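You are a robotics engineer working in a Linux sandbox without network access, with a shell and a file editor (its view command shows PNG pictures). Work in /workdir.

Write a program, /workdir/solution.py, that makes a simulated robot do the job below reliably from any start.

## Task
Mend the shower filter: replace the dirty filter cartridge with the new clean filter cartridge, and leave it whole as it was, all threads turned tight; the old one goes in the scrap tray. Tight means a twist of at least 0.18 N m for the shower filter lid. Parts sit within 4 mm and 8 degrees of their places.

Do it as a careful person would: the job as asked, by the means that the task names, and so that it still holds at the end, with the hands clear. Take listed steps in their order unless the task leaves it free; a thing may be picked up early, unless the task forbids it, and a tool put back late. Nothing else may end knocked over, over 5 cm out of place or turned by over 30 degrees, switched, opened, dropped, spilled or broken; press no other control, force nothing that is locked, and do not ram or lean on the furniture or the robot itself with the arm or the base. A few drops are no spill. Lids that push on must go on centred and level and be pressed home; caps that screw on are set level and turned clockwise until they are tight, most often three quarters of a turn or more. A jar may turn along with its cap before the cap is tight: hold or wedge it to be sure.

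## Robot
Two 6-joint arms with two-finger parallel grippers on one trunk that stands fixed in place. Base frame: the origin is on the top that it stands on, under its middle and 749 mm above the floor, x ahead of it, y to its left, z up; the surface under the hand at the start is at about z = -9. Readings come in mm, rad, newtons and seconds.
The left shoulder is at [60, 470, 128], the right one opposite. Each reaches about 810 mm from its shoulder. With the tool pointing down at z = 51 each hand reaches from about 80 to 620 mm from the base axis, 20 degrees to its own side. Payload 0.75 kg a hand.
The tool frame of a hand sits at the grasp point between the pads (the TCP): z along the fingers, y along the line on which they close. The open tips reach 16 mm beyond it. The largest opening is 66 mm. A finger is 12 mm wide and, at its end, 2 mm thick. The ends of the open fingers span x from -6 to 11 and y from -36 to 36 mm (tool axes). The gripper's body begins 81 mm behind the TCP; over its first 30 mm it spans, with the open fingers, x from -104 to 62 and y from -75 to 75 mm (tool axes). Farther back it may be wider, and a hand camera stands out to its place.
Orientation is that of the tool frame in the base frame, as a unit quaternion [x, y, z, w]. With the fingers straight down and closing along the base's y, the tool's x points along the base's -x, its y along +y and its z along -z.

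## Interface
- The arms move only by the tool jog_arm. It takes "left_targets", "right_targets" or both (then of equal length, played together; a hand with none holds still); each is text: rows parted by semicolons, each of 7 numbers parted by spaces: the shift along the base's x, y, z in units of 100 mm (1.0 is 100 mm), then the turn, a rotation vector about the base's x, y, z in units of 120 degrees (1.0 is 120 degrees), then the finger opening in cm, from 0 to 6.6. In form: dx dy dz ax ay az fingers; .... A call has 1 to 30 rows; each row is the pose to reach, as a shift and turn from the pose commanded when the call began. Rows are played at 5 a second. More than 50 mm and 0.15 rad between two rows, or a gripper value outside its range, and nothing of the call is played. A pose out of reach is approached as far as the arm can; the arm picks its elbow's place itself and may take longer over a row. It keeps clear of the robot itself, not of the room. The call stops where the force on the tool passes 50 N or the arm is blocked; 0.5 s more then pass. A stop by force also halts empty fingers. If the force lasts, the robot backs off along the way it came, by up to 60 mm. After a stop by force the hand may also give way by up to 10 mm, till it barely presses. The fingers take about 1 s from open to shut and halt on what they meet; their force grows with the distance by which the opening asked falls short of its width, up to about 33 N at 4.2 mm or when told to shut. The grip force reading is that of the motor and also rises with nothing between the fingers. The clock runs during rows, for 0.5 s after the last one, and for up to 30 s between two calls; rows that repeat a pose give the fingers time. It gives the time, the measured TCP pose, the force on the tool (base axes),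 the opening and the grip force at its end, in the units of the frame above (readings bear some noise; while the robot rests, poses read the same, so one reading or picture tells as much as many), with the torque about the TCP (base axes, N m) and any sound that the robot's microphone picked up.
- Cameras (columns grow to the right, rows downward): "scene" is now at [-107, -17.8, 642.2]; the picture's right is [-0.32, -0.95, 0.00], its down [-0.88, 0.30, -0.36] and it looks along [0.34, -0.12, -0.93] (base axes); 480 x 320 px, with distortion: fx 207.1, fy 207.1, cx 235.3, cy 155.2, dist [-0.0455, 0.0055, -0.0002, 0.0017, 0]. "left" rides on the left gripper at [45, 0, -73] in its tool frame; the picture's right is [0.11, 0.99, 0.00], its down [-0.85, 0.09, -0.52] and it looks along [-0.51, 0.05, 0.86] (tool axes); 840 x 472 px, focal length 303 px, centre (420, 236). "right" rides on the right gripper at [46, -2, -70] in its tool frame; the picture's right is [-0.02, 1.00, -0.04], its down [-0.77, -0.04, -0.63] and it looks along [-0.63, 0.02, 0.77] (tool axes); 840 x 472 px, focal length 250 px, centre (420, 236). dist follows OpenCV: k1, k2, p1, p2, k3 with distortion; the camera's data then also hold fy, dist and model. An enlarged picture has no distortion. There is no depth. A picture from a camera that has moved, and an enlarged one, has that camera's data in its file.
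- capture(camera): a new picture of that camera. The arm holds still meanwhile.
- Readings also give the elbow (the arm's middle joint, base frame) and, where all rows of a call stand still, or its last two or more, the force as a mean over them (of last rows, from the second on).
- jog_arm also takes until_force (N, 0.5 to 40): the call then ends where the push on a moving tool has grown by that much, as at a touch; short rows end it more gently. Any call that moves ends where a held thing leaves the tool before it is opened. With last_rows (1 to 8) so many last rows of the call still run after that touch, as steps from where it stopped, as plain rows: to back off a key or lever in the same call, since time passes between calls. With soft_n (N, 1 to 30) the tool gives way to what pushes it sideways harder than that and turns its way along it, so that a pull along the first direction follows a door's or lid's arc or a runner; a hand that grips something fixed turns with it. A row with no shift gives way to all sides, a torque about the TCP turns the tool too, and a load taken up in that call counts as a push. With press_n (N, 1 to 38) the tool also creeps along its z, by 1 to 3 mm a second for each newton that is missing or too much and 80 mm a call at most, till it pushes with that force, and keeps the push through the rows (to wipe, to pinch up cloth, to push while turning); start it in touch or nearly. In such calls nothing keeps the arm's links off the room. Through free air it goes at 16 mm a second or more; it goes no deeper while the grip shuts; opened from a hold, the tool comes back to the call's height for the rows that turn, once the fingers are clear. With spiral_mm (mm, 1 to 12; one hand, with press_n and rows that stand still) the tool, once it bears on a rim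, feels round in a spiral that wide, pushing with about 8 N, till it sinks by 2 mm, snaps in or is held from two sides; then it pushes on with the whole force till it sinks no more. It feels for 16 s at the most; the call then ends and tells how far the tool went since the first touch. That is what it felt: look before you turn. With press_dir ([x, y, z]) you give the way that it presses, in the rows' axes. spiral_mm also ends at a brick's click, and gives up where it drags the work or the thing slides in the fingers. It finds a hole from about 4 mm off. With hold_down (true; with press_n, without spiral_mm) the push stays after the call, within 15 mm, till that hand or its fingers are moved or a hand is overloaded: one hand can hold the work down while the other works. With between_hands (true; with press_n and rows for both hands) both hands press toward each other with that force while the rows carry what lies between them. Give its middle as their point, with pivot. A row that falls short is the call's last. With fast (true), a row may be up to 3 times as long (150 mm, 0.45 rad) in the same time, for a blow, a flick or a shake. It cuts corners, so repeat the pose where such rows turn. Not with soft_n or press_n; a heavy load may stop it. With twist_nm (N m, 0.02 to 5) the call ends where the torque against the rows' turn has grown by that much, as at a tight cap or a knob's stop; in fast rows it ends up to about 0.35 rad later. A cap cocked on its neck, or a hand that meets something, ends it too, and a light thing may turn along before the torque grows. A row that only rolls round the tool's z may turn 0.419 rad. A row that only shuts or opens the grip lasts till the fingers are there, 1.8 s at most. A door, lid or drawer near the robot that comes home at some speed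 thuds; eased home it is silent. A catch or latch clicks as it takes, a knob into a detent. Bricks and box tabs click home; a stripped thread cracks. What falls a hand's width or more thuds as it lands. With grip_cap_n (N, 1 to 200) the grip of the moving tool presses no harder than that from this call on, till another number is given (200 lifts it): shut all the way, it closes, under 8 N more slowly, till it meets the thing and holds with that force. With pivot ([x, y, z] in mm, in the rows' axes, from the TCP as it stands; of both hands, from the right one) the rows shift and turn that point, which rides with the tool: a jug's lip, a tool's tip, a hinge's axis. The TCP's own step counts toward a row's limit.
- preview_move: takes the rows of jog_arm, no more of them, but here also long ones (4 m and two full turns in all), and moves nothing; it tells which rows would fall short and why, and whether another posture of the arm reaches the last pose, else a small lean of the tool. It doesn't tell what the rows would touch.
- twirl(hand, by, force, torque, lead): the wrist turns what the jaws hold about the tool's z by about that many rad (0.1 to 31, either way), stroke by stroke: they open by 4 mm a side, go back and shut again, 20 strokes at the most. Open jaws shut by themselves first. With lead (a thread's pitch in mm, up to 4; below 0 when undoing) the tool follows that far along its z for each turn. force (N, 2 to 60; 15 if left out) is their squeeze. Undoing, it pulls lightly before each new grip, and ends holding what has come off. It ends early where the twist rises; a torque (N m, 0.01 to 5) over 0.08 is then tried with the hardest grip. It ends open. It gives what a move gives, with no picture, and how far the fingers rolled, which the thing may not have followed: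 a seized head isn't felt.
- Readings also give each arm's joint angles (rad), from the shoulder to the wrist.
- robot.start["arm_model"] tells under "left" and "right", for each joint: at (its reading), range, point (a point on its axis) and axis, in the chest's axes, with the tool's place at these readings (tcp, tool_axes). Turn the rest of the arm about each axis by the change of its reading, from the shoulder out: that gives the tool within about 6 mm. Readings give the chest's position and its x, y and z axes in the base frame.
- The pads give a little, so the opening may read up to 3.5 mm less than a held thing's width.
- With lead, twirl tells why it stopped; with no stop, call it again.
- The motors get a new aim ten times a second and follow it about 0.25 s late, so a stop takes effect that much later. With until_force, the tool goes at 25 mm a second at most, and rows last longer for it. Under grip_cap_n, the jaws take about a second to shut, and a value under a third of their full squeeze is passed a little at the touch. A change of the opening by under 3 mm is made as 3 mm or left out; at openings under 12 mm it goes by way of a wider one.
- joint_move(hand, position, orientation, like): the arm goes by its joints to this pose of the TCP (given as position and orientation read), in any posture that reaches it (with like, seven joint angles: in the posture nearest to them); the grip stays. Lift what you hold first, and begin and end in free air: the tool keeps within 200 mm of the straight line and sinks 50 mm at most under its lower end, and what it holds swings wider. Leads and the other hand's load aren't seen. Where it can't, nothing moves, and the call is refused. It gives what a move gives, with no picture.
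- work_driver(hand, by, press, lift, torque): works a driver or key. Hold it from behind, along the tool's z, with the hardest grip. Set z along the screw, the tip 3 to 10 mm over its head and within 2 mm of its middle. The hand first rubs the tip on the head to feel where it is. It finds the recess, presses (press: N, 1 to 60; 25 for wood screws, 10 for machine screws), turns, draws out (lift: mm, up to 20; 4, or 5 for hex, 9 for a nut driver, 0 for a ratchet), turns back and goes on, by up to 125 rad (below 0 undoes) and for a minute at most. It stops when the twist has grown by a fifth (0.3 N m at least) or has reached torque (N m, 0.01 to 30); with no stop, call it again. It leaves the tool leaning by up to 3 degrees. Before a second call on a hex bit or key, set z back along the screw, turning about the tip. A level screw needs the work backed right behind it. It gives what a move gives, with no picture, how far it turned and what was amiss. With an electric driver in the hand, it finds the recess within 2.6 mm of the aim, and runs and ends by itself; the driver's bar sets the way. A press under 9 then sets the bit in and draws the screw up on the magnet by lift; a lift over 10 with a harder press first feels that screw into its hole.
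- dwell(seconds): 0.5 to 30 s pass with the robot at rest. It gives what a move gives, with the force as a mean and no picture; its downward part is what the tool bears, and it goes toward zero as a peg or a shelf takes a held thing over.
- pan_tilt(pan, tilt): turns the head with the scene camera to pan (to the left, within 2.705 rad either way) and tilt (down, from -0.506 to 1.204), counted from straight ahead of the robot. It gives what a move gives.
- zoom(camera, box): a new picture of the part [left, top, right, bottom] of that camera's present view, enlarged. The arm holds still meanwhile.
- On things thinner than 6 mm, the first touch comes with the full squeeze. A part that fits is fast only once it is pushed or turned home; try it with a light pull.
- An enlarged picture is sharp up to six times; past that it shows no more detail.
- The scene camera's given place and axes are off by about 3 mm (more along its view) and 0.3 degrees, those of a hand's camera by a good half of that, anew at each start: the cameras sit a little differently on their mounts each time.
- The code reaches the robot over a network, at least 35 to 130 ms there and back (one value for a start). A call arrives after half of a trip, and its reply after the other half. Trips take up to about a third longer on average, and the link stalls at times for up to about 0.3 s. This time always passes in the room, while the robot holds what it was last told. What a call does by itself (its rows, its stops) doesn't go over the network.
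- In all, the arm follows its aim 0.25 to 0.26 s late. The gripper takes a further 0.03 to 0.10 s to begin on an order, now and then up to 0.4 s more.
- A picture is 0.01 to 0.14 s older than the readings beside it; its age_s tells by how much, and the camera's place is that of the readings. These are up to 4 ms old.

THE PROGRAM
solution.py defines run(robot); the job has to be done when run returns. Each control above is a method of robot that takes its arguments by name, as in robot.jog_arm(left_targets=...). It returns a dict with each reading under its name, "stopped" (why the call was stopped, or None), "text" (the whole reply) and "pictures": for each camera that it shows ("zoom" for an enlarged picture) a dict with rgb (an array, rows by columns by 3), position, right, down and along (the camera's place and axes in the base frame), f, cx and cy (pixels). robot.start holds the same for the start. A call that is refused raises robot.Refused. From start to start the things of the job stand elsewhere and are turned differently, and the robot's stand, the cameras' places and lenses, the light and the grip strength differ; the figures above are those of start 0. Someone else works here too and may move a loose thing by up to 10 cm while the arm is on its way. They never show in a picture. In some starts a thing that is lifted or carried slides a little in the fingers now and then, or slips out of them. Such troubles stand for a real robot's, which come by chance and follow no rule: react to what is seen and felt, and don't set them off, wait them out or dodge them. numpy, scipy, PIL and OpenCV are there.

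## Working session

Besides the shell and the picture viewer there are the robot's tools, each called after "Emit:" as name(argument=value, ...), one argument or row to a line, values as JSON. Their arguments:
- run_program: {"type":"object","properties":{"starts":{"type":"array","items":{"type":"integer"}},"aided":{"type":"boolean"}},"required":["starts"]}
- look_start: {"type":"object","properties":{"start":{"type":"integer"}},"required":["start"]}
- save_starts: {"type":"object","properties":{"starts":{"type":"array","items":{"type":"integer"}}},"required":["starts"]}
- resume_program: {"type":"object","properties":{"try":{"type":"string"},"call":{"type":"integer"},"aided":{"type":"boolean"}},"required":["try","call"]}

Start 0 reads:
t: 0.0
left_position: [394.0, 468.2, 201.6]
left_orientation: [0.001, 1.0, 0.001, -0.01]
left_ft_force: [-0.5, 0.1, 0.5]
left_wrist_torque: [0.02, 0.01, -0.01]
left_gripper_width: 66.0
left_grip_force: 0.1
left_joint angles: [0.007, -0.065, 0.0, 1.735, -0.002, 1.492, 0.003]
left_elbow: [100.1, 470.0, 431.0]
right_position: [301.2, -349.8, 344.4]
right_orientation: [0.001, 1.0, -0.004, -0.009]
right_ft_force: [0.8, 0.4, -0.5]
right_wrist_torque: [0.02, -0.02, 0.01]
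right_gripper_width: 66.0
right_grip_force: 0.1
right_joint angles: [0.463, -0.213, 0.0, 1.408, 0.0, 1.967, 0.463]
right_elbow: [55.0, -472.0, 434.1]
chest position: [-0.1, -0.2, 128.0]
chest axes: [[1.0, 0.0, 0.0], [0.0, 1.0, 0.0], [0.0, 0.0, 1.0]]
head pan, tilt: [-0.325, 1.201]
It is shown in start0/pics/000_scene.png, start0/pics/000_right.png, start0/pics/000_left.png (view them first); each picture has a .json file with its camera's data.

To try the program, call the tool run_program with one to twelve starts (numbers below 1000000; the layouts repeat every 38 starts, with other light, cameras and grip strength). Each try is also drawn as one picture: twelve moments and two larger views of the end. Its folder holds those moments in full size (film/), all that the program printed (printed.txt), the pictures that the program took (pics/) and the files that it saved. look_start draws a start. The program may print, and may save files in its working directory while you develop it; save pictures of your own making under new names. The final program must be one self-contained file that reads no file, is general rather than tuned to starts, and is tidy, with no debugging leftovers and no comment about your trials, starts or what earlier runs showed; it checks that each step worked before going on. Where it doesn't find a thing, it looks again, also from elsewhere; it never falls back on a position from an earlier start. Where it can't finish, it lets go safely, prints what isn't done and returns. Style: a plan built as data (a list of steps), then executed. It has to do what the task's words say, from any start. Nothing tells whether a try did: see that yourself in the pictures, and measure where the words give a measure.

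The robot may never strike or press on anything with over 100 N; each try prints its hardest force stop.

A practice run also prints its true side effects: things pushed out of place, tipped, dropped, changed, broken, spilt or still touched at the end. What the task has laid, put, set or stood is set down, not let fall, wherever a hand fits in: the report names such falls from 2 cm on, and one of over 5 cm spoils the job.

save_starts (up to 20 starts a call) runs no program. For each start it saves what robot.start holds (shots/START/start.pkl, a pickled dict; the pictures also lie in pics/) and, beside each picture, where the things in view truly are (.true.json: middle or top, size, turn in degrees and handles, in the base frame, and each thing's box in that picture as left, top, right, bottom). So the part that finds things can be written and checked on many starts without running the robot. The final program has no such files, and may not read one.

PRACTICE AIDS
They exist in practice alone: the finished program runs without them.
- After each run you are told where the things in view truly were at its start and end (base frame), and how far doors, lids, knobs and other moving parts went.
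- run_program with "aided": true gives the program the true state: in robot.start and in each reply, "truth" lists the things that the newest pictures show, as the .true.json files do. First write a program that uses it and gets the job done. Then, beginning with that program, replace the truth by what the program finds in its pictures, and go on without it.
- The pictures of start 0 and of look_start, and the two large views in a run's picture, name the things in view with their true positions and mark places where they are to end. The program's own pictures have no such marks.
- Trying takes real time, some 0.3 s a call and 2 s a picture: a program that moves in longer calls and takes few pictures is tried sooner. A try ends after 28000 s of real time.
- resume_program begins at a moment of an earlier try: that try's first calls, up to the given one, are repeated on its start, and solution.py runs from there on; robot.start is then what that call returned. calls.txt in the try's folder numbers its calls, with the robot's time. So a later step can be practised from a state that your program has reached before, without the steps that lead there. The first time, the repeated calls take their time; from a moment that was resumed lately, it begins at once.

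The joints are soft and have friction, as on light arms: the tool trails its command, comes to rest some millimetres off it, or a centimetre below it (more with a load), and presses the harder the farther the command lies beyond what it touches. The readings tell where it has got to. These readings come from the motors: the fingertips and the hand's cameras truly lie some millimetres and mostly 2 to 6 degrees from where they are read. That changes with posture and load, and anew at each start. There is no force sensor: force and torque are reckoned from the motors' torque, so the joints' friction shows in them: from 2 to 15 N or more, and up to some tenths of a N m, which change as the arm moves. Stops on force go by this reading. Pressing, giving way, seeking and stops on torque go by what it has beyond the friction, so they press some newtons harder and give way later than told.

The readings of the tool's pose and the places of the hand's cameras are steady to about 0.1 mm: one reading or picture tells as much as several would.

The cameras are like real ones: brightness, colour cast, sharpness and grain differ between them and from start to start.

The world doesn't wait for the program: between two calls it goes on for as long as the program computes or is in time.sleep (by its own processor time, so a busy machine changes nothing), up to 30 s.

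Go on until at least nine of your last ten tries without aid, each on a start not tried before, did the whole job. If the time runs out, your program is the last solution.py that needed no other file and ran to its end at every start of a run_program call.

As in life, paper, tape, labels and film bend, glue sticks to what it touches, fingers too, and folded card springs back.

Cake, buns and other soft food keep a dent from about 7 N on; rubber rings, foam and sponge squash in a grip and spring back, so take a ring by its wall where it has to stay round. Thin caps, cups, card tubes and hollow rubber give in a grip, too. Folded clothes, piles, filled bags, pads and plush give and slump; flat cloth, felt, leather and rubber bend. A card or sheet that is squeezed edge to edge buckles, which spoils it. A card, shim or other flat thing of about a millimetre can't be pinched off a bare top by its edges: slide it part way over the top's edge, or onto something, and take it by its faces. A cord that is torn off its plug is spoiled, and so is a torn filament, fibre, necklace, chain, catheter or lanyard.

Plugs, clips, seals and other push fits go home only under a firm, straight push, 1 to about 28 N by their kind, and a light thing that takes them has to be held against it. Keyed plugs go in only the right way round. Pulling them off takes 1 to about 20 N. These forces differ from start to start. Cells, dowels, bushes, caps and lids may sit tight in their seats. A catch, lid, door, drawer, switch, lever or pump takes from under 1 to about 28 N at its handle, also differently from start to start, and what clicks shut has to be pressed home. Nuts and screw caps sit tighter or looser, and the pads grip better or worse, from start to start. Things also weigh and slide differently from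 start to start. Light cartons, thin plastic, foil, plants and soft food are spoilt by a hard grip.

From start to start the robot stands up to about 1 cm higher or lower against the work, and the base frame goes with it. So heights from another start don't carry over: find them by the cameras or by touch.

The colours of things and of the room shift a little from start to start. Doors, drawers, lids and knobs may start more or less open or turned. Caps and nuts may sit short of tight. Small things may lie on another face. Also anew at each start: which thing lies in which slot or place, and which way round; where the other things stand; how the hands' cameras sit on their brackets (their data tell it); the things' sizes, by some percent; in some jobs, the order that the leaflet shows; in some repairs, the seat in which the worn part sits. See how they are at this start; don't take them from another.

```bash
cd /workdir && ls -laR . | head -50 && cat start0/pics/*.json && nproc && python3 -V
```

```text
.:
total 16
drwxr-xr-x  4 agent agent 4096 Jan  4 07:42 .
drwxr-xr-x 22 root  root  4096 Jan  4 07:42 ..
drwxr-xr-x  2 agent agent 4096 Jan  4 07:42 pics
drwxr-xr-x  3 agent agent 4096 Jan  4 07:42 start0

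./pics:
total 8
drwxr-xr-x 2 agent agent 4096 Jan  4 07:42 .
drwxr-xr-x 4 agent agent 4096 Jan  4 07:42 ..

./start0:
total 12
drwxr-xr-x 3 agent agent 4096 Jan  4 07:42 .
drwxr-xr-x 4 agent agent 4096 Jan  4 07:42 ..
drwxr-xr-x 2 agent agent 4096 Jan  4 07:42 pics

./start0/pics:
total 1260
drwxr-xr-x 2 agent agent   4096 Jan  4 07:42 .
drwxr-xr-x 3 agent agent   4096 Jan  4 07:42 ..
-rw-r--r-- 1 agent agent    195 Jan  1  1970 000_left.json
-rw-r--r-- 1 agent agent 493731 Jan  1  1970 000_left.png
-rw-r--r-- 1 agent agent    195 Jan  1  1970 000_right.json
-rw-r--r-- 1 agent agent 550837 Jan  1  1970 000_right.png
-rw-r--r-- 1 agent agent    275 Jan  1  1970 000_scene.json
-rw-r--r-- 1 agent agent 217634 Jan  1  1970 000_scene.png
{"position": [351.3, 467.7, 276.3], "right": [-0.1054, 0.9945, 0.0015], "down": [0.8619, 0.0906, 0.4991], "along": [0.4962, 0.0538, -0.8666], "f": 302.8, "cx": 420.0, "cy": 236.0, "age_s": 0.093}{"position": [256.2, -351.7, 415.0], "right": [0.0204, 0.9994, 0.0273], "down": [0.7841, -0.033, 0.6198], "along": [0.6204, 0.0087, -0.7843], "f": 249.9, "cx": 420.0, "cy": 236.0, "age_s": 0.098}{"position": [-107.0, -17.8, 642.2], "right": [-0.3192, -0.9477, 0.0], "down": [-0.8833, 0.2975, -0.3624], "along": [0.3434, -0.1157, -0.932], "f": 207.1, "cx": 235.3, "cy": 155.2, "fy": 207.1, "dist": [-0.0455, 0.0055, -0.0002, 0.0017, 0], "model": "radial", "age_s": 0.085}2
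Python 3.13.15
```

View /workdir/start0/pics/000_scene.png

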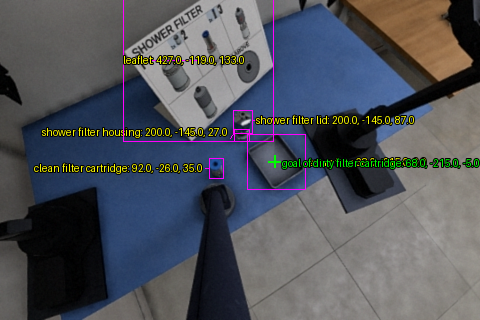

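View /workdir/start0/pics/000_right.png

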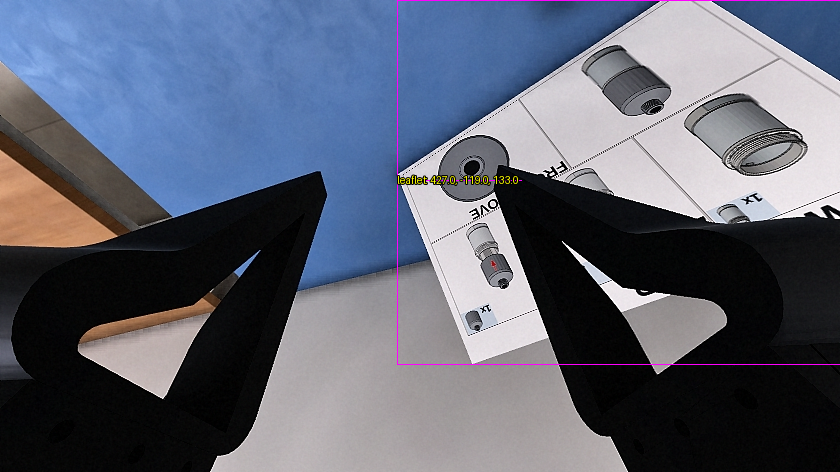

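View /workdir/start0/pics/000_left.png

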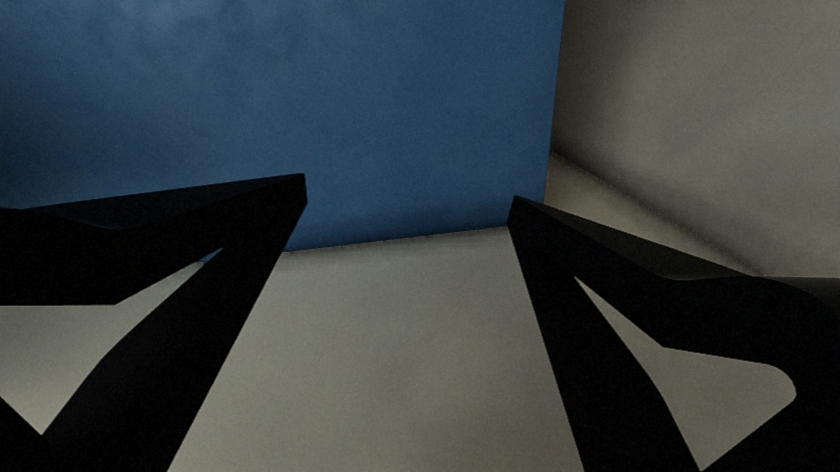

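Emit:
save_starts(
  starts=[0,1,2,3,4,5,6,7,8,9,10,11,12,13,14,15,16,17,18,19],
)

```text
shots/0: start.pkl, pics/000_scene.true.json, pics/000_right.true.json, pics/000_left.true.json
shots/1: start.pkl, pics/000_scene.true.json, pics/000_right.true.json, pics/000_left.true.json
shots/2: start.pkl, pics/000_scene.true.json, pics/000_right.true.json, pics/000_left.true.json
shots/3: start.pkl, pics/000_scene.true.json, pics/000_right.true.json, pics/000_left.true.json
shots/4: start.pkl, pics/000_scene.true.json, pics/000_right.true.json, pics/000_left.true.json
shots/5: start.pkl, pics/000_scene.true.json, pics/000_right.true.json, pics/000_left.true.json
shots/6: start.pkl, pics/000_scene.true.json, pics/000_right.true.json, pics/000_left.true.json
shots/7: start.pkl, pics/000_scene.true.json, pics/000_right.true.json, pics/000_left.true.json
shots/8: start.pkl, pics/000_scene.true.json, pics/000_right.true.json, pics/000_left.true.json
shots/9: start.pkl, pics/000_scene.true.json, pics/000_right.true.json, pics/000_left.true.json
shots/10: start.pkl, pics/000_scene.true.json, pics/000_right.true.json, pics/000_left.true.json
shots/11: start.pkl, pics/000_scene.true.json, pics/000_right.true.json, pics/000_left.true.json
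shots/12: start.pkl, pics/000_scene.true.json, pics/000_right.true.json, pics/000_left.true.json
shots/13: start.pkl, pics/000_scene.true.json, pics/000_right.true.json, pics/000_left.true.json
shots/14: start.pkl, pics/000_scene.true.json, pics/000_right.true.json, pics/000_left.true.json
shots/15: start.pkl, pics/000_scene.true.json, pics/000_right.true.json, pics/000_left.true.json
shots/16: start.pkl, pics/000_scene.true.json, pics/000_right.true.json, pics/000_left.true.json
shots/17: start.pkl, pics/000_scene.true.json, pics/000_right.true.json, pics/000_left.true.json
shots/18: start.pkl, pics/000_scene.true.json, pics/000_right.true.json, pics/000_left.true.json
shots/19: start.pkl, pics/000_scene.true.json, pics/000_right.true.json, pics/000_left.true.json
```

Emit:
look_start(
  start=1,
)

```text
t: 0.0
left_position: [348.3, 231.6, 246.1]
left_orientation: [0.002, 1.0, 0.007, -0.006]
left_ft_force: [-1.4, -0.5, 0.5]
left_wrist_torque: [0.02, 0.06, -0.02]
left_gripper_width: 65.9
left_grip_force: 0.1
left_joint angles: [0.691, 0.065, 0.0, 1.431, -0.002, 1.665, 0.688]
left_elbow: [120.8, 419.9, 423.9]
right_position: [341.7, -80.9, 244.7]
right_orientation: [-0.003, 1.0, -0.01, -0.007]
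right_ft_force: [1.1, 1.6, 0.8]
right_wrist_torque: [0.04, 0.05, -0.02]
right_gripper_width: 65.9
right_grip_force: 0.0
right_joint angles: [0.944, 0.501, 0.0, 0.792, 0.0, 1.871, 0.935]
right_elbow: [175.0, -310.9, 362.1]
chest position: [0.0, -0.1, 128.0]
chest axes: [[1.0, 0.0, 0.0], [0.0, 1.0, 0.0], [0.0, 0.0, 1.0]]
head pan, tilt: [0.176, 1.178]
pictures: runs/002_start1/pics/000_scene.png, runs/002_start1/pics/000_right.png, runs/002_start1/pics/000_left.png
```

```bash
cd /workdir && cat shots/0/pics/000_scene.true.json; echo; cat shots/1/pics/000_scene.true.json; echo; python3 -c "
import pickle
d=pickle.load(open('shots/0/start.pkl','rb'))
for k,v in d.items():
    if k=='pictures':
        for c,p in v.items(): print(c,{a:(b.shape if a=='rgb' else b) for a,b in p.items()})
    else: print(repr(k),repr(v))
"; pip list 2>/dev/null
```

```text
{"time_s": 0.0, "things": [{"name": "shower filter housing", "centre": [200.0, -145.0, 27.0], "size": [52.0, 52.0, 73.0], "yaw": -102.0, "tilt": 0, "foot_top_z": [-9.0, 64.0], "box": [234, 129, 249, 141]}, {"name": "clean filter cartridge", "centre": [92.0, -26.0, 35.0], "size": [35.0, 35.0, 89.0], "yaw": -13.0, "tilt": 0, "foot_top_z": [-9.0, 80.0], "box": [209, 158, 223, 178]}, {"name": "shower filter lid", "centre": [200.0, -145.0, 87.0], "size": [53.0, 53.0, 65.0], "yaw": -151.0, "tilt": 0, "foot_top_z": [54.0, 120.0], "box": [233, 110, 252, 133]}, {"name": "scrap tray", "top": [68.0, -215.0, -5.0], "size": [139.0, 113.0], "yaw": 13.0}, {"name": "leaflet", "centre": [427.0, -119.0, 133.0], "size": [451.0, 207.0, 285.0], "yaw": -60.0, "tilt": 0, "foot_top_z": [-9.0, 276.0], "box": [123, -20, 273, 141]}, {"name": "scrap tray", "centre": [68.0, -215.0, 6.0], "size": [151.0, 125.0, 30.0], "yaw": 13.0, "tilt": 0, "foot_top_z":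 [-9.0, 20.0], "box": [247, 134, 305, 189]}]}
{"time_s": 0.0, "things": [{"name": "shower filter housing", "centre": [200.0, 39.0, 41.0], "size": [60.0, 60.0, 84.0], "yaw": 75.0, "tilt": 0, "foot_top_z": [-1.0, 83.0], "box": [237, 138, 258, 154]}, {"name": "clean filter cartridge", "centre": [222.0, 189.0, 50.0], "size": [40.0, 40.0, 102.0], "yaw": 126.0, "tilt": 0, "foot_top_z": [-1.0, 101.0], "box": [186, 106, 206, 137]}, {"name": "shower filter lid", "centre": [200.0, 39.0, 108.0], "size": [61.0, 61.0, 75.0], "yaw": -173.0, "tilt": 0, "foot_top_z": [71.0, 146.0], "box": [237, 113, 261, 144]}, {"name": "dirty filter cartridge", "centre": [200.0, 39.0, 65.0], "size": [40.0, 40.0, 102.0], "yaw": 75.0, "tilt": 0, "foot_top_z": [14.0, 116.0], "box": [241, 143, 255, 149]}, {"name": "scrap tray", "top": [88.0, -157.0, 3.0], "size": [130.0, 121.0], "yaw": 80.0}, {"name": "scrap tray", "centre": [88.0, -157.0, 13.0], "size": [141.0, 133.0, 28.0], "yaw": 80.0, "tilt": 0, "foot_top_z": [-1.0, 27.0], "box": [281, 162, 347, 226]}]}
'stopped' None
'text' 't: 0.0\nleft_position: [394.0, 468.2, 201.6]\nleft_orientation: [0.001, 1.0, 0.001, -0.01]\nleft_ft_force: [-0.5, 0.1, 0.5]\nleft_wrist_torque: [0.02, 0.01, -0.01]\nleft_gripper_width: 66.0\nleft_grip_force: 0.1\nleft_joint angles: [0.007, -0.065, 0.0, 1.735, -0.002, 1.492, 0.003]\nleft_elbow: [100.1, 470.0, 431.0]\nright_position: [301.2, -349.8, 344.4]\nright_orientation: [0.001, 1.0, -0.004, -0.009]\nright_ft_force: [0.8, 0.4, -0.5]\nright_wrist_torque: [0.02, -0.02, 0.01]\nright_gripper_width: 66.0\nright_grip_force: 0.1\nright_joint angles: [0.463, -0.213, 0.0, 1.408, 0.0, 1.967, 0.463]\nright_elbow: [55.0, -472.0, 434.1]\nchest position: [-0.1, -0.2, 128.0]\nchest axes: [[1.0, 0.0, 0.0], [0.0, 1.0, 0.0], [0.0, 0.0, 1.0]]\nhead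 pan, tilt: [-0.325, 1.201]'
't' 0.0
'left_position' [394.0, 468.2, 201.6]
'left_orientation' [0.001, 1.0, 0.001, -0.01]
'left_ft_force' [-0.5, 0.1, 0.5]
'left_wrist_torque' [0.02, 0.01, -0.01]
'left_gripper_width' 66.0
'left_grip_force' 0.1
'left_joint angles' [0.007, -0.065, 0.0, 1.735, -0.002, 1.492, 0.003]
'left_elbow' [100.1, 470.0, 431.0]
'right_position' [301.2, -349.8, 344.4]
'right_orientation' [0.001, 1.0, -0.004, -0.009]
'right_ft_force' [0.8, 0.4, -0.5]
'right_wrist_torque' [0.02, -0.02, 0.01]
'right_gripper_width' 66.0
'right_grip_force' 0.1
'right_joint angles' [0.463, -0.213, 0.0, 1.408, 0.0, 1.967, 0.463]
'right_elbow' [55.0, -472.0, 434.1]
'chest position' [-0.1, -0.2, 128.0]
'chest axes' [[1.0, 0.0, 0.0], [0.0, 1.0, 0.0], [0.0, 0.0, 1.0]]
'head pan, tilt' [-0.325, 1.201]
scene {'position': array([-107. ,  -17.8,  642.2]), 'right': array([-0.3192, -0.9477,  0.    ]), 'down': array([-0.8833,  0.2975, -0.3624]), 'along': array([ 0.3434, -0.1157, -0.932 ]), 'f': 207.1, 'cx': 235.3, 'cy': 155.2, 'fy': 207.1, 'dist': array([-0.0455,  0.0055, -0.0002,  0.0017,  0.    ]), 'model': 'radial', 'age_s': 0.085, 'rgb': (320, 480, 3)}
right {'position': array([ 256.2, -351.7,  415. ]), 'right': array([0.0204, 0.9994, 0.0273]), 'down': array([ 0.7841, -0.033 ,  0.6198]), 'along': array([ 0.6204,  0.0087, -0.7843]), 'f': 249.9, 'cx': 420.0, 'cy': 236.0, 'age_s': 0.098, 'rgb': (472, 840, 3)}
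left {'position': array([351.3, 467.7, 276.3]), 'right': array([-0.1054,  0.9945,  0.0015]), 'down': array([0.8619, 0.0906, 0.4991]), 'along': array([ 0.4962,  0.0538, -0.8666]), 'f': 302.8, 'cx': 420.0, 'cy': 236.0, 'age_s': 0.093, 'rgb': (472, 840, 3)}
'arm_model' {'left': {'at': [0.00663, -0.06493, 0.0, 1.73538, -0.00192, 1.49295, 0.00419], 'range': [[-3.05433, 3.05433], [-1.81514, 1.22173], [0.0, 0.0], [0.03491, 3.10669], [-3.05433, 3.05433], [-1.8326, 2.19911], [-3.05433, 3.05433]], 'point': [[60.0, 470.0, -48.0], [60.0, 470.0, 0.0], [60.0, 470.0, 0.0], [99.9, 469.7, 303.3], [298.9, 468.4, 283.4], [398.4, 467.7, 273.4], [396.2, 468.0, 168.7]], 'axis': [[0.0, 0.0, -1.0], [0.0067, 1.0, 0.0], [0.0, 0.0, 0.0], [0.0067, 1.0, 0.0], [-0.995, 0.0066, 0.0994], [0.0069, 1.0, 0.002], [0.0217, -0.0021, 0.9998]], 'slides': [False, False, False, False, False, False, False], 'tcp': [394.2, 468.2, 73.7], 'tool_axes': [[-0.9998, 0.0018, 0.0209], [0.0019, 1.0, 0.0021], [-0.0209, 0.0021, -0.9998]]}, 'right': {'at': [0.46304, -0.2138, 0.0, 1.40796, -0.0007, 1.96768, 0.46321], 'range': [[-3.05433, 3.05433], [-1.81514, 1.22173], [0.0, 0.0], [0.03491, 3.10669], [-3.05433, 3.05433], [-1.8326, 2.19911], [-3.05433, 3.05433]], 'point': [[60.0, -470.0, -48.0], [60.0, -470.0, 0.0], [60.0, -470.0, 0.0], [55.1, -472.4, 305.8], [221.5, -389.4, 379.4], [304.7, -347.8, 416.2], [302.9, -348.8, 311.5]], 'axis': [[0.0, 0.0, 1.0], [-0.4467, 0.8947, 0.0], [0.0, 0.0, 0.0], [-0.4467, 0.8947, 0.0], [0.832, 0.4154, 0.3678], [-0.4465, 0.8948, -0.0006], [-0.0178, -0.0095, -0.9998]], 'slides': [False, False, False, False, False, False, False], 'tcp': [301.2, -349.7, 216.5], 'tool_axes': [[-0.9999, 0.0013, 0.017], [0.0011, 1.0, -0.0096], [-0.017, -0.0095, -0.9998]]}}
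```

View /workdir/runs/002_start1/pics/000_scene.png

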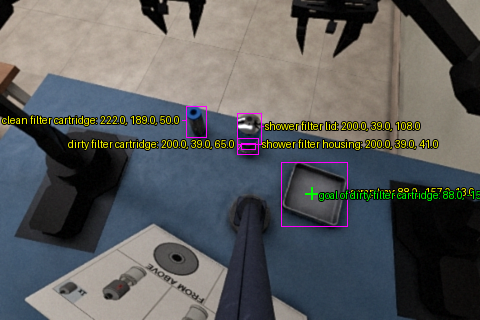

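Emit:
save_starts(
  starts=[20,21,22,23,24,25,26,27,28,29,30,31,32,33,34,35,36,37],
)

```text
shots/20: start.pkl, pics/000_scene.true.json, pics/000_right.true.json, pics/000_left.true.json
shots/21: start.pkl, pics/000_scene.true.json, pics/000_right.true.json, pics/000_left.true.json
shots/22: start.pkl, pics/000_scene.true.json, pics/000_right.true.json, pics/000_left.true.json
shots/23: start.pkl, pics/000_scene.true.json, pics/000_right.true.json, pics/000_left.true.json
shots/24: start.pkl, pics/000_scene.true.json, pics/000_right.true.json, pics/000_left.true.json
shots/25: start.pkl, pics/000_scene.true.json, pics/000_right.true.json, pics/000_left.true.json
shots/26: start.pkl, pics/000_scene.true.json, pics/000_right.true.json, pics/000_left.true.json
shots/27: start.pkl, pics/000_scene.true.json, pics/000_right.true.json, pics/000_left.true.json
shots/28: start.pkl, pics/000_scene.true.json, pics/000_right.true.json, pics/000_left.true.json
shots/29: start.pkl, pics/000_scene.true.json, pics/000_right.true.json, pics/000_left.true.json
shots/30: start.pkl, pics/000_scene.true.json, pics/000_right.true.json, pics/000_left.true.json
shots/31: start.pkl, pics/000_scene.true.json, pics/000_right.true.json, pics/000_left.true.json
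shots/32: start.pkl, pics/000_scene.true.json, pics/000_right.true.json, pics/000_left.true.json
shots/33: start.pkl, pics/000_scene.true.json, pics/000_right.true.json, pics/000_left.true.json
shots/34: start.pkl, pics/000_scene.true.json, pics/000_right.true.json, pics/000_left.true.json
shots/35: start.pkl, pics/000_scene.true.json, pics/000_right.true.json, pics/000_left.true.json
shots/36: start.pkl, pics/000_scene.true.json, pics/000_right.true.json, pics/000_left.true.json
shots/37: start.pkl, pics/000_scene.true.json, pics/000_right.true.json, pics/000_left.true.json
```

```bash
cd /workdir && mkdir -p dev && cat > dev/tab.py <<'E'
import json,pickle,glob
import numpy as np
from PIL import Image
for s in range(38):
    T={}
    for c in ('scene','left','right'):
        for t in json.load(open(f'shots/{s}/pics/000_{c}.true.json'))['things']:
            if 'centre' in t: T[t['name']]=t
    d=pickle.load(open(f'shots/{s}/start.pkl','rb'))
    print(s, 'L',d['left_position'],'R',d['right_position'],d['head pan, tilt'],d['pictures']['scene']['position'],[d['pictures'][c]['f'] for c in ('scene','left','right')], d['arm_model']['left']['point'][0])
    for n,t in T.items():
        print('    ',n,t['centre'],t['size'],t['yaw'],t['tilt'],t['foot_top_z'])
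for k in range(0,38,12):
    M=Image.new('RGB',(480*4,320*3))
    for i,s in enumerate(range(k,min(38,k+12))):
        d=pickle.load(open(f'shots/{s}/start.pkl','rb'))
        M.paste(Image.fromarray(d['pictures']['scene']['rgb']),(480*(i%4),320*(i//4)))
    M.save(f'dev/m{k}.png')
E
python3 dev/tab.py
```

```text
0 L [394.0, 468.2, 201.6] R [301.2, -349.8, 344.4] [-0.325, 1.201] [-107.   -17.8  642.2] [207.1, 302.8, 249.9] [60.0, 470.0, -48.0]
     shower filter housing [200.0, -145.0, 27.0] [52.0, 52.0, 73.0] -102.0 0 [-9.0, 64.0]
     clean filter cartridge [92.0, -26.0, 35.0] [35.0, 35.0, 89.0] -13.0 0 [-9.0, 80.0]
     shower filter lid [200.0, -145.0, 87.0] [53.0, 53.0, 65.0] -151.0 0 [54.0, 120.0]
     leaflet [427.0, -119.0, 133.0] [451.0, 207.0, 285.0] -60.0 0 [-9.0, 276.0]
     scrap tray [68.0, -215.0, 6.0] [151.0, 125.0, 30.0] 13.0 0 [-9.0, 20.0]
1 L [348.3, 231.6, 246.1] R [341.7, -80.9, 244.7] [0.176, 1.178] [-103.4   10.1  643.4] [241.9, 241.7, 254.7] [60.0, 470.0, -48.0]
     shower filter housing [200.0, 39.0, 41.0] [60.0, 60.0, 84.0] 75.0 0 [-1.0, 83.0]
     clean filter cartridge [222.0, 189.0, 50.0] [40.0, 40.0, 102.0] 126.0 0 [-1.0, 101.0]
     shower filter lid [200.0, 39.0, 108.0] [61.0, 61.0, 75.0] -173.0 0 [71.0, 146.0]
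     dirty filter cartridge [200.0, 39.0, 65.0] [40.0, 40.0, 102.0] 75.0 0 [14.0, 116.0]
     scrap tray [88.0, -157.0, 13.0] [141.0, 133.0, 28.0] 80.0 0 [-1.0, 27.0]
2 L [300.6, 333.9, 306.9] R [393.9, -470.2, 201.9] [0.126, 1.171] [-102.4    7.4  643.9] [234.8, 248.2, 298.3] [60.0, 470.0, -48.0]
     shower filter housing [113.0, 176.0, 33.0] [58.0, 58.0, 81.0] 115.0 0 [-8.0, 74.0]
     clean filter cartridge [167.0, 35.0, 42.0] [39.0, 39.0, 99.0] 172.0 0 [-8.0, 91.0]
     shower filter lid [113.0, 176.0, 99.0] [59.0, 59.0, 73.0] -14.0 0 [63.0, 136.0]
3 L [394.2, 470.0, 202.3] R [282.1, -310.3, 354.0] [0.056, 1.066] [-94.8   3.6 650.3] [237.2, 271.9, 302.1] [60.0, 470.0, -48.0]
     shower filter housing [257.0, -142.0, 35.0] [55.0, 55.0, 77.0] -94.0 0 [-3.0, 74.0]
     clean filter cartridge [167.0, -198.0, 44.0] [36.0, 36.0, 93.0] -93.0 0 [-3.0, 90.0]
     shower filter lid [257.0, -142.0, 96.0] [56.0, 56.0, 69.0] -94.0 0 [62.0, 131.0]
     dirty filter cartridge [257.0, -142.0, 57.0] [36.0, 36.0, 93.0] -94.0 0 [11.0, 104.0]
     leaflet [524.0, -117.0, 130.0] [422.0, 193.0, 266.0] -82.0 0 [-3.0, 263.0]
4 L [287.9, 11.6, 232.6] R [423.0, -332.3, 234.6] [0.206, 1.1] [-98.2  13.  648.2] [270.8, 247.8, 263.9] [60.0, 470.0, -48.0]
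     shower filter housing [94.0, -129.0, 34.0] [56.0, 56.0, 79.0] -60.0 0 [-5.0, 73.0]
     clean filter cartridge [200.0, 126.0, 42.0] [37.0, 37.0, 96.0] 70.0 0 [-5.0, 90.0]
     shower filter lid [94.0, -129.0, 97.0] [57.0, 57.0, 70.0] 1.0 0 [62.0, 132.0]
     leaflet [373.0, 163.0, 131.0] [433.0, 199.0, 273.0] -62.0 0 [-5.0, 268.0]
     scrap tray [22.0, 218.0, 9.0] [154.0, 126.0, 29.0] -67.0 0 [-5.0, 23.0]
5 L [326.3, 426.7, 310.5] R [394.6, -469.6, 202.2] [-0.002, 1.075] [-9.520e+01 -1.000e-01  6.498e+02] [236.5, 263.3, 285.0] [60.0, 470.0, -48.0]
     shower filter housing [90.0, 54.0, 29.0] [52.0, 52.0, 72.0] -107.0 0 [-7.0, 65.0]
     clean filter cartridge [184.0, -16.0, 37.0] [34.0, 34.0, 88.0] -68.0 0 [-7.0, 81.0]
     shower filter lid [90.0, 54.0, 87.0] [53.0, 53.0, 65.0] -107.0 0 [54.0, 119.0]
     leaflet [405.0, 94.0, 133.0] [444.0, 203.0, 280.0] -89.0 0 [-7.0, 273.0]
6 L [299.6, 469.1, 314.9] R [304.5, -392.0, 321.0] [-0.171, 1.103] [-98.  -10.6 648. ] [220.1, 253.1, 246.0] [60.0, 470.0, -48.0]
     shower filter housing [106.0, -87.0, 38.0] [59.0, 59.0, 83.0] -133.0 0 [-3.0, 80.0]
     clean filter cartridge [134.0, -290.0, 47.0] [39.0, 39.0, 100.0] -90.0 0 [-3.0, 98.0]
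     shower filter lid [106.0, -87.0, 104.0] [60.0, 60.0, 74.0] -133.0 0 [67.0, 141.0]
     scrap tray [124.0, 207.0, 13.0] [157.0, 131.0, 31.0] -87.0 0 [-3.0, 28.0]
7 L [310.0, 170.6, 275.9] R [322.9, -140.3, 230.8] [0.337, 1.159] [-104.3   19.6  644.6] [238.9, 292.9, 259.4] [60.0, 470.0, -48.0]
     shower filter housing [97.0, -77.0, 32.0] [56.0, 56.0, 77.0] -101.0 0 [-7.0, 70.0]
     clean filter cartridge [250.0, 147.0, 40.0] [37.0, 37.0, 94.0] 43.0 0 [-7.0, 87.0]
     shower filter lid [97.0, -77.0, 95.0] [57.0, 57.0, 70.0] 150.0 0 [60.0, 130.0]
     leaflet [443.0, 212.0, 135.0] [450.0, 207.0, 284.0] -87.0 0 [-7.0, 277.0]
     scrap tray [96.0, 206.0, 9.0] [161.0, 135.0, 31.0] 68.0 0 [-7.0, 24.0]
8 L [395.9, 469.2, 289.4] R [297.9, -385.8, 296.2] [0.03, 1.18] [-102.6    1.6  643.4] [284.5, 256.2, 273.9] [60.0, 470.0, -48.0]
     shower filter housing [199.0, -115.0, 31.0] [52.0, 52.0, 73.0] -141.0 0 [-6.0, 67.0]
     clean filter cartridge [107.0, -126.0, 39.0] [35.0, 35.0, 89.0] -108.0 0 [-6.0, 83.0]
     shower filter lid [199.0, -115.0, 90.0] [53.0, 53.0, 66.0] 30.0 0 [57.0, 123.0]
     dirty filter cartridge [199.0, -115.0, 52.0] [35.0, 35.0, 89.0] -141.0 0 [7.0, 96.0]
     leaflet [422.0, -152.0, 122.0] [406.0, 186.0, 256.0] -87.0 0 [-6.0, 250.0]
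9 L [319.4, 151.5, 274.1] R [326.9, -131.5, 259.2] [-0.005, 1.033] [-9.250e+01 -3.000e-01  6.525e+02] [216.7, 295.9, 285.5] [60.0, 470.0, -48.0]
     shower filter housing [111.0, 0.0, 37.0] [55.0, 55.0, 76.0] 105.0 0 [-2.0, 75.0]
     clean filter cartridge [202.0, 188.0, 45.0] [36.0, 36.0, 93.0] -126.0 0 [-2.0, 91.0]
     shower filter lid [111.0, 0.0, 98.0] [56.0, 56.0, 69.0] 105.0 0 [63.0, 132.0]
     scrap tray [158.0, -169.0, 14.0] [156.0, 121.0, 31.0] -161.0 0 [-2.0, 30.0]
10 L [396.5, 471.5, 300.6] R [366.2, -438.7, 307.4] [-0.098, 1.117] [-98.5  -6.  647. ] [189.8, 293.9, 266.9] [60.0, 470.0, -48.0]
     shower filter housing [211.0, -149.0, 32.0] [55.0, 55.0, 76.0] -53.0 0 [-6.0, 70.0]
     clean filter cartridge [107.0, -132.0, 40.0] [36.0, 36.0, 93.0] -49.0 0 [-6.0, 86.0]
     shower filter lid [211.0, -149.0, 92.0] [56.0, 56.0, 68.0] -53.0 0 [58.0, 127.0]
     dirty filter cartridge [211.0, -149.0, 54.0] [36.0, 36.0, 93.0] -53.0 0 [7.0, 100.0]
     leaflet [452.0, -67.0, 125.0] [417.0, 191.0, 263.0] -93.0 0 [-6.0, 257.0]
11 L [323.7, 140.5, 236.1] R [277.2, -75.7, 274.1] [-0.07, 1.131] [-99.3  -4.3 646.2] [245.5, 255.1, 239.9] [60.0, 470.0, -48.0]
     shower filter housing [162.0, 78.0, 36.0] [57.0, 57.0, 79.0] 176.0 0 [-4.0, 75.0]
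     clean filter cartridge [181.0, -47.0, 44.0] [38.0, 38.0, 96.0] -13.0 0 [-4.0, 92.0]
     shower filter lid [162.0, 78.0, 100.0] [58.0, 58.0, 71.0] -27.0 0 [64.0, 135.0]
     dirty filter cartridge [162.0, 78.0, 58.0] [38.0, 38.0, 96.0] 176.0 0 [10.0, 107.0]
     scrap tray [212.0, -170.0, 11.0] [144.0, 126.0, 31.0] 106.0 0 [-4.0, 27.0]
12 L [333.9, 358.0, 286.4] R [394.0, -470.4, 201.9] [-0.363, 1.089] [-100.4  -22.6  648.8] [234.6, 289.9, 298.2] [60.0, 470.0, -48.0]
     shower filter housing [132.0, 137.0, 32.0] [58.0, 58.0, 80.0] 74.0 0 [-8.0, 72.0]
     clean filter cartridge [238.0, 145.0, 41.0] [38.0, 38.0, 98.0] -79.0 0 [-8.0, 90.0]
     shower filter lid [132.0, 137.0, 96.0] [59.0, 59.0, 72.0] 74.0 0 [60.0, 132.0]
     dirty filter cartridge [132.0, 137.0, 55.0] [38.0, 38.0, 98.0] 74.0 0 [6.0, 104.0]
     scrap tray [189.0, -146.0, 6.0] [162.0, 120.0, 29.0] 88.0 0 [-8.0, 21.0]
13 L [395.7, 471.3, 277.8] R [353.3, -402.4, 284.2] [-0.325, 1.185] [-105.9  -18.2  643. ] [251.5, 252.5, 254.4] [60.0, 470.0, -48.0]
     shower filter housing [212.0, -108.0, 37.0] [60.0, 60.0, 84.0] -97.0 0 [-5.0, 79.0]
     clean filter cartridge [163.0, -201.0, 46.0] [40.0, 40.0, 102.0] -118.0 0 [-5.0, 97.0]
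     shower filter lid [212.0, -108.0, 104.0] [61.0, 61.0, 75.0] -97.0 0 [66.0, 141.0]
     dirty filter cartridge [212.0, -108.0, 61.0] [40.0, 40.0, 102.0] -97.0 0 [10.0, 112.0]
14 L [355.0, 383.7, 281.9] R [394.0, -469.8, 201.9] [-0.182, 1.201] [-105.   -10.   642.2] [189.7, 239.1, 240.4] [60.0, 470.0, -48.0]
     shower filter housing [109.0, 112.0, 37.0] [56.0, 56.0, 78.0] 113.0 0 [-2.0, 76.0]
     clean filter cartridge [115.0, 254.0, 45.0] [37.0, 37.0, 95.0] 7.0 0 [-2.0, 93.0]
     shower filter lid [109.0, 112.0, 101.0] [57.0, 57.0, 70.0] 59.0 0 [66.0, 136.0]
     scrap tray [217.0, -151.0, 12.0] [154.0, 135.0, 29.0] 110.0 0 [-2.0, 27.0]
15 L [303.6, 470.6, 349.5] R [394.6, -468.3, 202.0] [-0.077, 1.038] [-93.   -5.2 652.2] [215.9, 268.0, 259.0] [60.0, 470.0, -48.0]
     shower filter housing [189.0, 134.0, 40.0] [60.0, 60.0, 84.0] -20.0 0 [-2.0, 82.0]
     clean filter cartridge [175.0, -201.0, 49.0] [40.0, 40.0, 102.0] -113.0 0 [-2.0, 100.0]
     shower filter lid [189.0, 134.0, 107.0] [61.0, 61.0, 76.0] -20.0 0 [69.0, 145.0]
     dirty filter cartridge [189.0, 134.0, 64.0] [40.0, 40.0, 102.0] -20.0 0 [13.0, 115.0]
16 L [286.8, 27.2, 239.2] R [270.8, -228.6, 310.4] [0.284, 1.201] [-106.3   15.7  642.2] [216.4, 252.3, 239.7] [60.0, 470.0, -48.0]
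     shower filter housing [157.0, -68.0, 39.0] [57.0, 57.0, 79.0] -55.0 0 [-1.0, 79.0]
     clean filter cartridge [68.0, -184.0, 48.0] [38.0, 38.0, 97.0] 63.0 0 [-1.0, 96.0]
     shower filter lid [157.0, -68.0, 104.0] [58.0, 58.0, 71.0] -84.0 0 [69.0, 140.0]
     dirty filter cartridge [157.0, -68.0, 62.0] [38.0, 38.0, 97.0] -55.0 0 [14.0, 110.0]
     leaflet [342.0, -44.0, 134.0] [425.0, 195.0, 268.0] -91.0 0 [-1.0, 268.0]
     scrap tray [95.0, 175.0, 14.0] [149.0, 140.0, 30.0] -99.0 0 [-1.0, 30.0]
17 L [294.0, 197.3, 303.3] R [281.3, -57.0, 263.7] [-0.175, 1.201] [-105.    -9.7  642.1] [236.5, 274.3, 280.3] [60.0, 470.0, -48.0]
     shower filter housing [164.0, 42.0, 35.0] [52.0, 52.0, 73.0] 59.0 0 [-2.0, 71.0]
     clean filter cartridge [23.0, 136.0, 43.0] [35.0, 35.0, 89.0] -86.0 0 [-2.0, 87.0]
     shower filter lid [164.0, 42.0, 94.0] [53.0, 53.0, 65.0] -125.0 0 [61.0, 127.0]
     scrap tray [113.0, -204.0, 12.0] [162.0, 140.0, 28.0] 88.0 0 [-2.0, 26.0]
18 L [328.3, 445.7, 268.9] R [394.5, -469.2, 201.5] [0.227, 1.201] [-105.5   12.5  642.1] [233.5, 244.4, 253.5] [60.0, 470.0, -48.0]
     shower filter housing [8.0, 162.0, 31.0] [55.0, 55.0, 77.0] 135.0 0 [-7.0, 70.0]
     clean filter cartridge [0.0, 321.0, 40.0] [37.0, 37.0, 94.0] -19.0 0 [-7.0, 87.0]
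     shower filter lid [8.0, 162.0, 95.0] [56.0, 56.0, 69.0] -176.0 0 [61.0, 130.0]
19 L [347.3, 447.6, 333.9] R [393.6, -469.6, 201.5] [-0.227, 1.086] [-97.5 -14.5 649.1] [202.2, 238.8, 243.5] [60.0, 470.0, -48.0]
     shower filter housing [9.0, 100.0, 36.0] [54.0, 54.0, 75.0] 115.0 0 [-2.0, 73.0]
     clean filter cartridge [260.0, 86.0, 44.0] [36.0, 36.0, 92.0] -143.0 0 [-2.0, 90.0]
     shower filter lid [9.0, 100.0, 97.0] [55.0, 55.0, 68.0] -44.0 0 [63.0, 131.0]
20 L [299.9, 448.0, 275.4] R [393.8, -470.4, 201.7] [-0.099, 1.201] [-104.3   -5.6  642.1] [224.8, 282.1, 258.9] [60.0, 470.0, -48.0]
     shower filter housing [112.0, 130.0, 36.0] [55.0, 55.0, 77.0] 100.0 0 [-2.0, 75.0]
     clean filter cartridge [86.0, 222.0, 45.0] [37.0, 37.0, 94.0] 82.0 0 [-2.0, 92.0]
     shower filter lid [112.0, 130.0, 99.0] [56.0, 56.0, 69.0] -86.0 0 [64.0, 133.0]
21 L [349.1, 51.8, 242.1] R [307.6, -173.3, 243.2] [-0.108, 1.065] [-94.9  -7.2 650.4] [185.5, 254.4, 251.3] [60.0, 470.0, -48.0]
     shower filter housing [209.0, 3.0, 38.0] [60.0, 60.0, 84.0] 78.0 0 [-4.0, 80.0]
     clean filter cartridge [84.0, 59.0, 47.0] [40.0, 40.0, 102.0] 177.0 0 [-4.0, 99.0]
     shower filter lid [209.0, 3.0, 105.0] [61.0, 61.0, 75.0] 78.0 0 [68.0, 143.0]
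     dirty filter cartridge [209.0, 3.0, 63.0] [40.0, 40.0, 102.0] 78.0 0 [11.0, 114.0]
     scrap tray [30.0, -251.0, 11.0] [156.0, 121.0, 29.0] 90.0 0 [-4.0, 25.0]
22 L [393.8, 470.9, 201.6] R [276.1, -315.6, 354.2] [-0.26, 1.117] [-100.1  -15.9  647. ] [201.9, 257.0, 257.8] [60.0, 470.0, -48.0]
     shower filter housing [121.0, -156.0, 37.0] [54.0, 54.0, 75.0] -100.0 0 [-1.0, 74.0]
     clean filter cartridge [171.0, -300.0, 45.0] [35.0, 35.0, 91.0] 57.0 0 [-1.0, 90.0]
     shower filter lid [121.0, -156.0, 97.0] [54.0, 54.0, 67.0] -15.0 0 [63.0, 130.0]
     leaflet [419.0, -70.0, 139.0] [443.0, 203.0, 280.0] -92.0 0 [-1.0, 279.0]
     scrap tray [130.0, 196.0, 15.0] [155.0, 134.0, 32.0] -89.0 0 [-1.0, 31.0]
23 L [323.1, 142.9, 254.1] R [334.9, -107.1, 232.8] [0.19, 1.08] [-96.7  12.1 649.4] [236.4, 238.7, 261.0] [60.0, 470.0, -48.0]
     shower filter housing [287.0, 54.0, 31.0] [58.0, 58.0, 81.0] 51.0 0 [-9.0, 71.0]
     clean filter cartridge [189.0, 47.0, 40.0] [38.0, 38.0, 98.0] -105.0 0 [-9.0, 89.0]
     shower filter lid [287.0, 54.0, 96.0] [59.0, 59.0, 72.0] -180.0 0 [60.0, 133.0]
     dirty filter cartridge [287.0, 54.0, 54.0] [38.0, 38.0, 98.0] 51.0 0 [5.0, 104.0]
     scrap tray [144.0, -163.0, 5.0] [139.0, 128.0, 28.0] 78.0 0 [-9.0, 19.0]
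24 L [304.4, 323.1, 317.9] R [285.7, -16.4, 228.0] [0.171, 1.171] [-102.8    9.9  643.8] [241.4, 283.2, 242.1] [60.0, 470.0, -48.0]
     shower filter housing [80.0, 67.0, 31.0] [55.0, 55.0, 77.0] 85.0 0 [-8.0, 69.0]
     clean filter cartridge [312.0, 125.0, 39.0] [37.0, 37.0, 94.0] 10.0 0 [-8.0, 86.0]
     shower filter lid [80.0, 67.0, 92.0] [56.0, 56.0, 69.0] 85.0 0 [58.0, 127.0]
     scrap tray [150.0, -122.0, 6.0] [143.0, 138.0, 28.0] -6.0 0 [-8.0, 20.0]
25 L [396.0, 468.5, 290.7] R [287.5, -393.2, 297.4] [-0.229, 1.201] [-105.6  -12.6  642.1] [217.7, 286.4, 288.7] [60.0, 470.0, -48.0]
     shower filter housing [117.0, -181.0, 39.0] [56.0, 56.0, 78.0] -170.0 0 [0.0, 78.0]
     clean filter cartridge [152.0, -98.0, 47.0] [37.0, 37.0, 95.0] 3.0 0 [0.0, 95.0]
     shower filter lid [117.0, -181.0, 102.0] [57.0, 57.0, 70.0] -69.0 0 [67.0, 136.0]
     leaflet [426.0, -101.0, 142.0] [449.0, 206.0, 284.0] -78.0 0 [0.0, 284.0]
26 L [286.7, 30.5, 252.5] R [366.3, -294.8, 255.0] [0.248, 1.201] [-105.8   13.7  642.2] [223.6, 261.3, 278.9] [60.0, 470.0, -48.0]
     shower filter housing [215.0, -162.0, 33.0] [56.0, 56.0, 78.0] -170.0 0 [-6.0, 72.0]
     clean filter cartridge [165.0, 37.0, 41.0] [37.0, 37.0, 94.0] -2.0 0 [-6.0, 89.0]
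     shower filter lid [215.0, -162.0, 95.0] [57.0, 57.0, 70.0] -170.0 0 [60.0, 130.0]
     dirty filter cartridge [215.0, -162.0, 55.0] [37.0, 37.0, 94.0] -170.0 0 [8.0, 102.0]
     leaflet [458.0, 57.0, 135.0] [448.0, 205.0, 283.0] -89.0 0 [-6.0, 277.0]
     scrap tray [82.0, 272.0, 9.0] [148.0, 132.0, 30.0] -79.0 0 [-6.0, 24.0]
27 L [274.7, 397.9, 280.9] R [394.8, -469.2, 201.8] [0.867, 1.201] [-123.8   42.6  642.2] [244.5, 261.7, 265.9] [60.0, 470.0, -48.0]
     shower filter housing [84.0, 72.0, 31.0] [52.0, 52.0, 72.0] -41.0 0 [-5.0, 67.0]
     clean filter cartridge [109.0, -40.0, 39.0] [34.0, 34.0, 88.0] -82.0 0 [-5.0, 83.0]
     shower filter lid [84.0, 72.0, 89.0] [53.0, 53.0, 65.0] -41.0 0 [56.0, 121.0]
     scrap tray [41.0, 251.0, 11.0] [144.0, 130.0, 32.0] -75.0 0 [-5.0, 27.0]
     leaflet [342.0, 26.0, 120.0] [395.0, 181.0, 250.0] -91.0 0 [-5.0, 245.0]
28 L [395.4, 429.7, 261.3] R [394.6, -469.6, 202.2] [0.22, 1.201] [-105.4   12.1  642.2] [256.1, 290.9, 242.8] [60.0, 470.0, -48.0]
     shower filter housing [42.0, 98.0, 34.0] [54.0, 54.0, 75.0] 127.0 0 [-3.0, 72.0]
     clean filter cartridge [124.0, 0.0, 43.0] [36.0, 36.0, 91.0] 148.0 0 [-3.0, 88.0]
     shower filter lid [42.0, 98.0, 95.0] [55.0, 55.0, 67.0] -53.0 0 [62.0, 129.0]
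29 L [278.9, 313.2, 335.9] R [394.5, -470.8, 202.1] [0.19, 1.201] [-105.1   10.6  642.2] [195.5, 298.7, 288.9] [60.0, 470.0, -48.0]
     shower filter housing [113.0, 106.0, 31.0] [58.0, 58.0, 81.0] 120.0 0 [-9.0, 71.0]
     clean filter cartridge [134.0, 230.0, 40.0] [38.0, 38.0, 98.0] -53.0 0 [-9.0, 89.0]
     shower filter lid [113.0, 106.0, 98.0] [59.0, 59.0, 73.0] 114.0 0 [61.0, 134.0]
30 L [322.7, 267.4, 283.5] R [285.5, -17.0, 236.1] [0.04, 1.201] [-104.2    2.3  642.2] [246.6, 294.0, 254.8] [60.0, 470.0, -48.0]
     shower filter housing [168.0, 85.0, 34.0] [59.0, 59.0, 82.0] 92.0 0 [-7.0, 75.0]
     clean filter cartridge [89.0, 123.0, 43.0] [39.0, 39.0, 100.0] 8.0 0 [-7.0, 93.0]
     shower filter lid [168.0, 85.0, 100.0] [60.0, 60.0, 74.0] 92.0 0 [63.0, 136.0]
     dirty filter cartridge [168.0, 85.0, 58.0] [39.0, 39.0, 100.0] 92.0 0 [8.0, 108.0]
     scrap tray [107.0, -151.0, 7.0] [149.0, 136.0, 28.0] 107.0 0 [-7.0, 21.0]
31 L [320.0, 421.0, 280.5] R [394.0, -469.8, 201.6] [0.058, 1.201] [-104.1    3.2  642.2] [256.8, 272.0, 255.8] [60.0, 470.0, -48.0]
     shower filter housing [111.0, 95.0, 36.0] [59.0, 59.0, 82.0] 94.0 0 [-5.0, 77.0]
     clean filter cartridge [28.0, 173.0, 45.0] [39.0, 39.0, 100.0] -82.0 0 [-5.0, 95.0]
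     shower filter lid [111.0, 95.0, 103.0] [60.0, 60.0, 73.0] -28.0 0 [66.0, 140.0]
32 L [335.0, 109.4, 227.0] R [297.1, -190.7, 277.6] [0.375, 1.094] [-100.9   23.4  648.5] [267.3, 301.1, 249.1] [60.0, 470.0, -48.0]
     shower filter housing [194.0, -55.0, 30.0] [55.0, 55.0, 76.0] -30.0 0 [-8.0, 68.0]
     clean filter cartridge [99.0, -64.0, 38.0] [36.0, 36.0, 93.0] 34.0 0 [-8.0, 84.0]
     shower filter lid [194.0, -55.0, 91.0] [56.0, 56.0, 68.0] 146.0 0 [57.0, 126.0]
     dirty filter cartridge [194.0, -55.0, 52.0] [36.0, 36.0, 93.0] -30.0 0 [5.0, 98.0]
     leaflet [439.0, 107.0, 115.0] [392.0, 180.0, 248.0] -92.0 0 [-8.0, 239.0]
     scrap tray [51.0, 183.0, 6.0] [142.0, 124.0, 29.0] 110.0 0 [-8.0, 21.0]
33 L [434.1, 386.0, 239.7] R [285.3, -32.0, 238.3] [-0.147, 1.101] [-97.8  -9.2 648. ] [236.1, 282.8, 265.8] [60.0, 470.0, -48.0]
     shower filter housing [143.0, 54.0, 34.0] [60.0, 60.0, 84.0] 53.0 0 [-8.0, 76.0]
     clean filter cartridge [100.0, 198.0, 43.0] [40.0, 40.0, 103.0] -178.0 0 [-8.0, 95.0]
     shower filter lid [143.0, 54.0, 102.0] [62.0, 62.0, 76.0] -160.0 0 [65.0, 140.0]
     scrap tray [47.0, -173.0, 8.0] [142.0, 138.0, 31.0] 89.0 0 [-8.0, 23.0]
34 L [323.3, 482.0, 319.4] R [393.7, -470.6, 201.7] [0.12, 1.201] [-104.5    6.7  642.1] [211.5, 268.7, 246.4] [60.0, 470.0, -48.0]
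     shower filter housing [64.0, 187.0, 38.0] [56.0, 56.0, 78.0] 126.0 0 [-2.0, 77.0]
     clean filter cartridge [203.0, 55.0, 46.0] [37.0, 37.0, 95.0] 79.0 0 [-2.0, 94.0]
     shower filter lid [64.0, 187.0, 101.0] [57.0, 57.0, 70.0] -73.0 0 [66.0, 136.0]
35 L [286.5, 28.8, 235.2] R [351.4, -225.2, 236.7] [-0.222, 1.162] [-102.8  -12.9  644.3] [248.2, 256.8, 267.7] [60.0, 470.0, -48.0]
     shower filter housing [101.0, -2.0, 36.0] [56.0, 56.0, 79.0] 46.0 0 [-3.0, 76.0]
     clean filter cartridge [248.0, 82.0, 45.0] [37.0, 37.0, 96.0] -85.0 0 [-3.0, 93.0]
     shower filter lid [101.0, -2.0, 99.0] [57.0, 57.0, 71.0] 98.0 0 [64.0, 135.0]
     scrap tray [77.0, -259.0, 11.0] [159.0, 123.0, 28.0] 80.0 0 [-3.0, 25.0]
36 L [314.2, 161.6, 234.5] R [280.3, -61.5, 275.7] [0.607, 1.201] [-114.    31.9  642.2] [241.5, 244.0, 248.5] [60.0, 470.0, -48.0]
     shower filter housing [126.0, -4.0, 37.0] [54.0, 54.0, 75.0] -144.0 0 [0.0, 75.0]
     clean filter cartridge [10.0, -106.0, 46.0] [36.0, 36.0, 92.0] 72.0 0 [0.0, 91.0]
     shower filter lid [126.0, -4.0, 99.0] [55.0, 55.0, 68.0] 68.0 0 [65.0, 132.0]
     leaflet [363.0, -88.0, 122.0] [388.0, 178.0, 245.0] -79.0 0 [0.0, 245.0]
     scrap tray [122.0, 194.0, 14.0] [147.0, 128.0, 29.0] -95.0 0 [0.0, 28.0]
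37 L [318.9, 412.0, 282.1] R [394.3, -470.7, 201.7] [0.44, 1.201] [-109.4   23.8  642.2] [255.7, 282.6, 238.7] [60.0, 470.0, -48.0]
     shower filter housing [86.0, 81.0, 32.0] [56.0, 56.0, 78.0] -10.0 0 [-7.0, 71.0]
     clean filter cartridge [159.0, -116.0, 40.0] [37.0, 37.0, 95.0] 111.0 0 [-7.0, 88.0]
     shower filter lid [86.0, 81.0, 95.0] [57.0, 57.0, 70.0] -142.0 0 [60.0, 130.0]
     scrap tray [143.0, 273.0, 8.0] [149.0, 120.0, 30.0] -80.0 0 [-7.0, 23.0]
     leaflet [395.0, 32.0, 124.0] [413.0, 189.0, 261.0] -106.0 0 [-7.0, 254.0]
```

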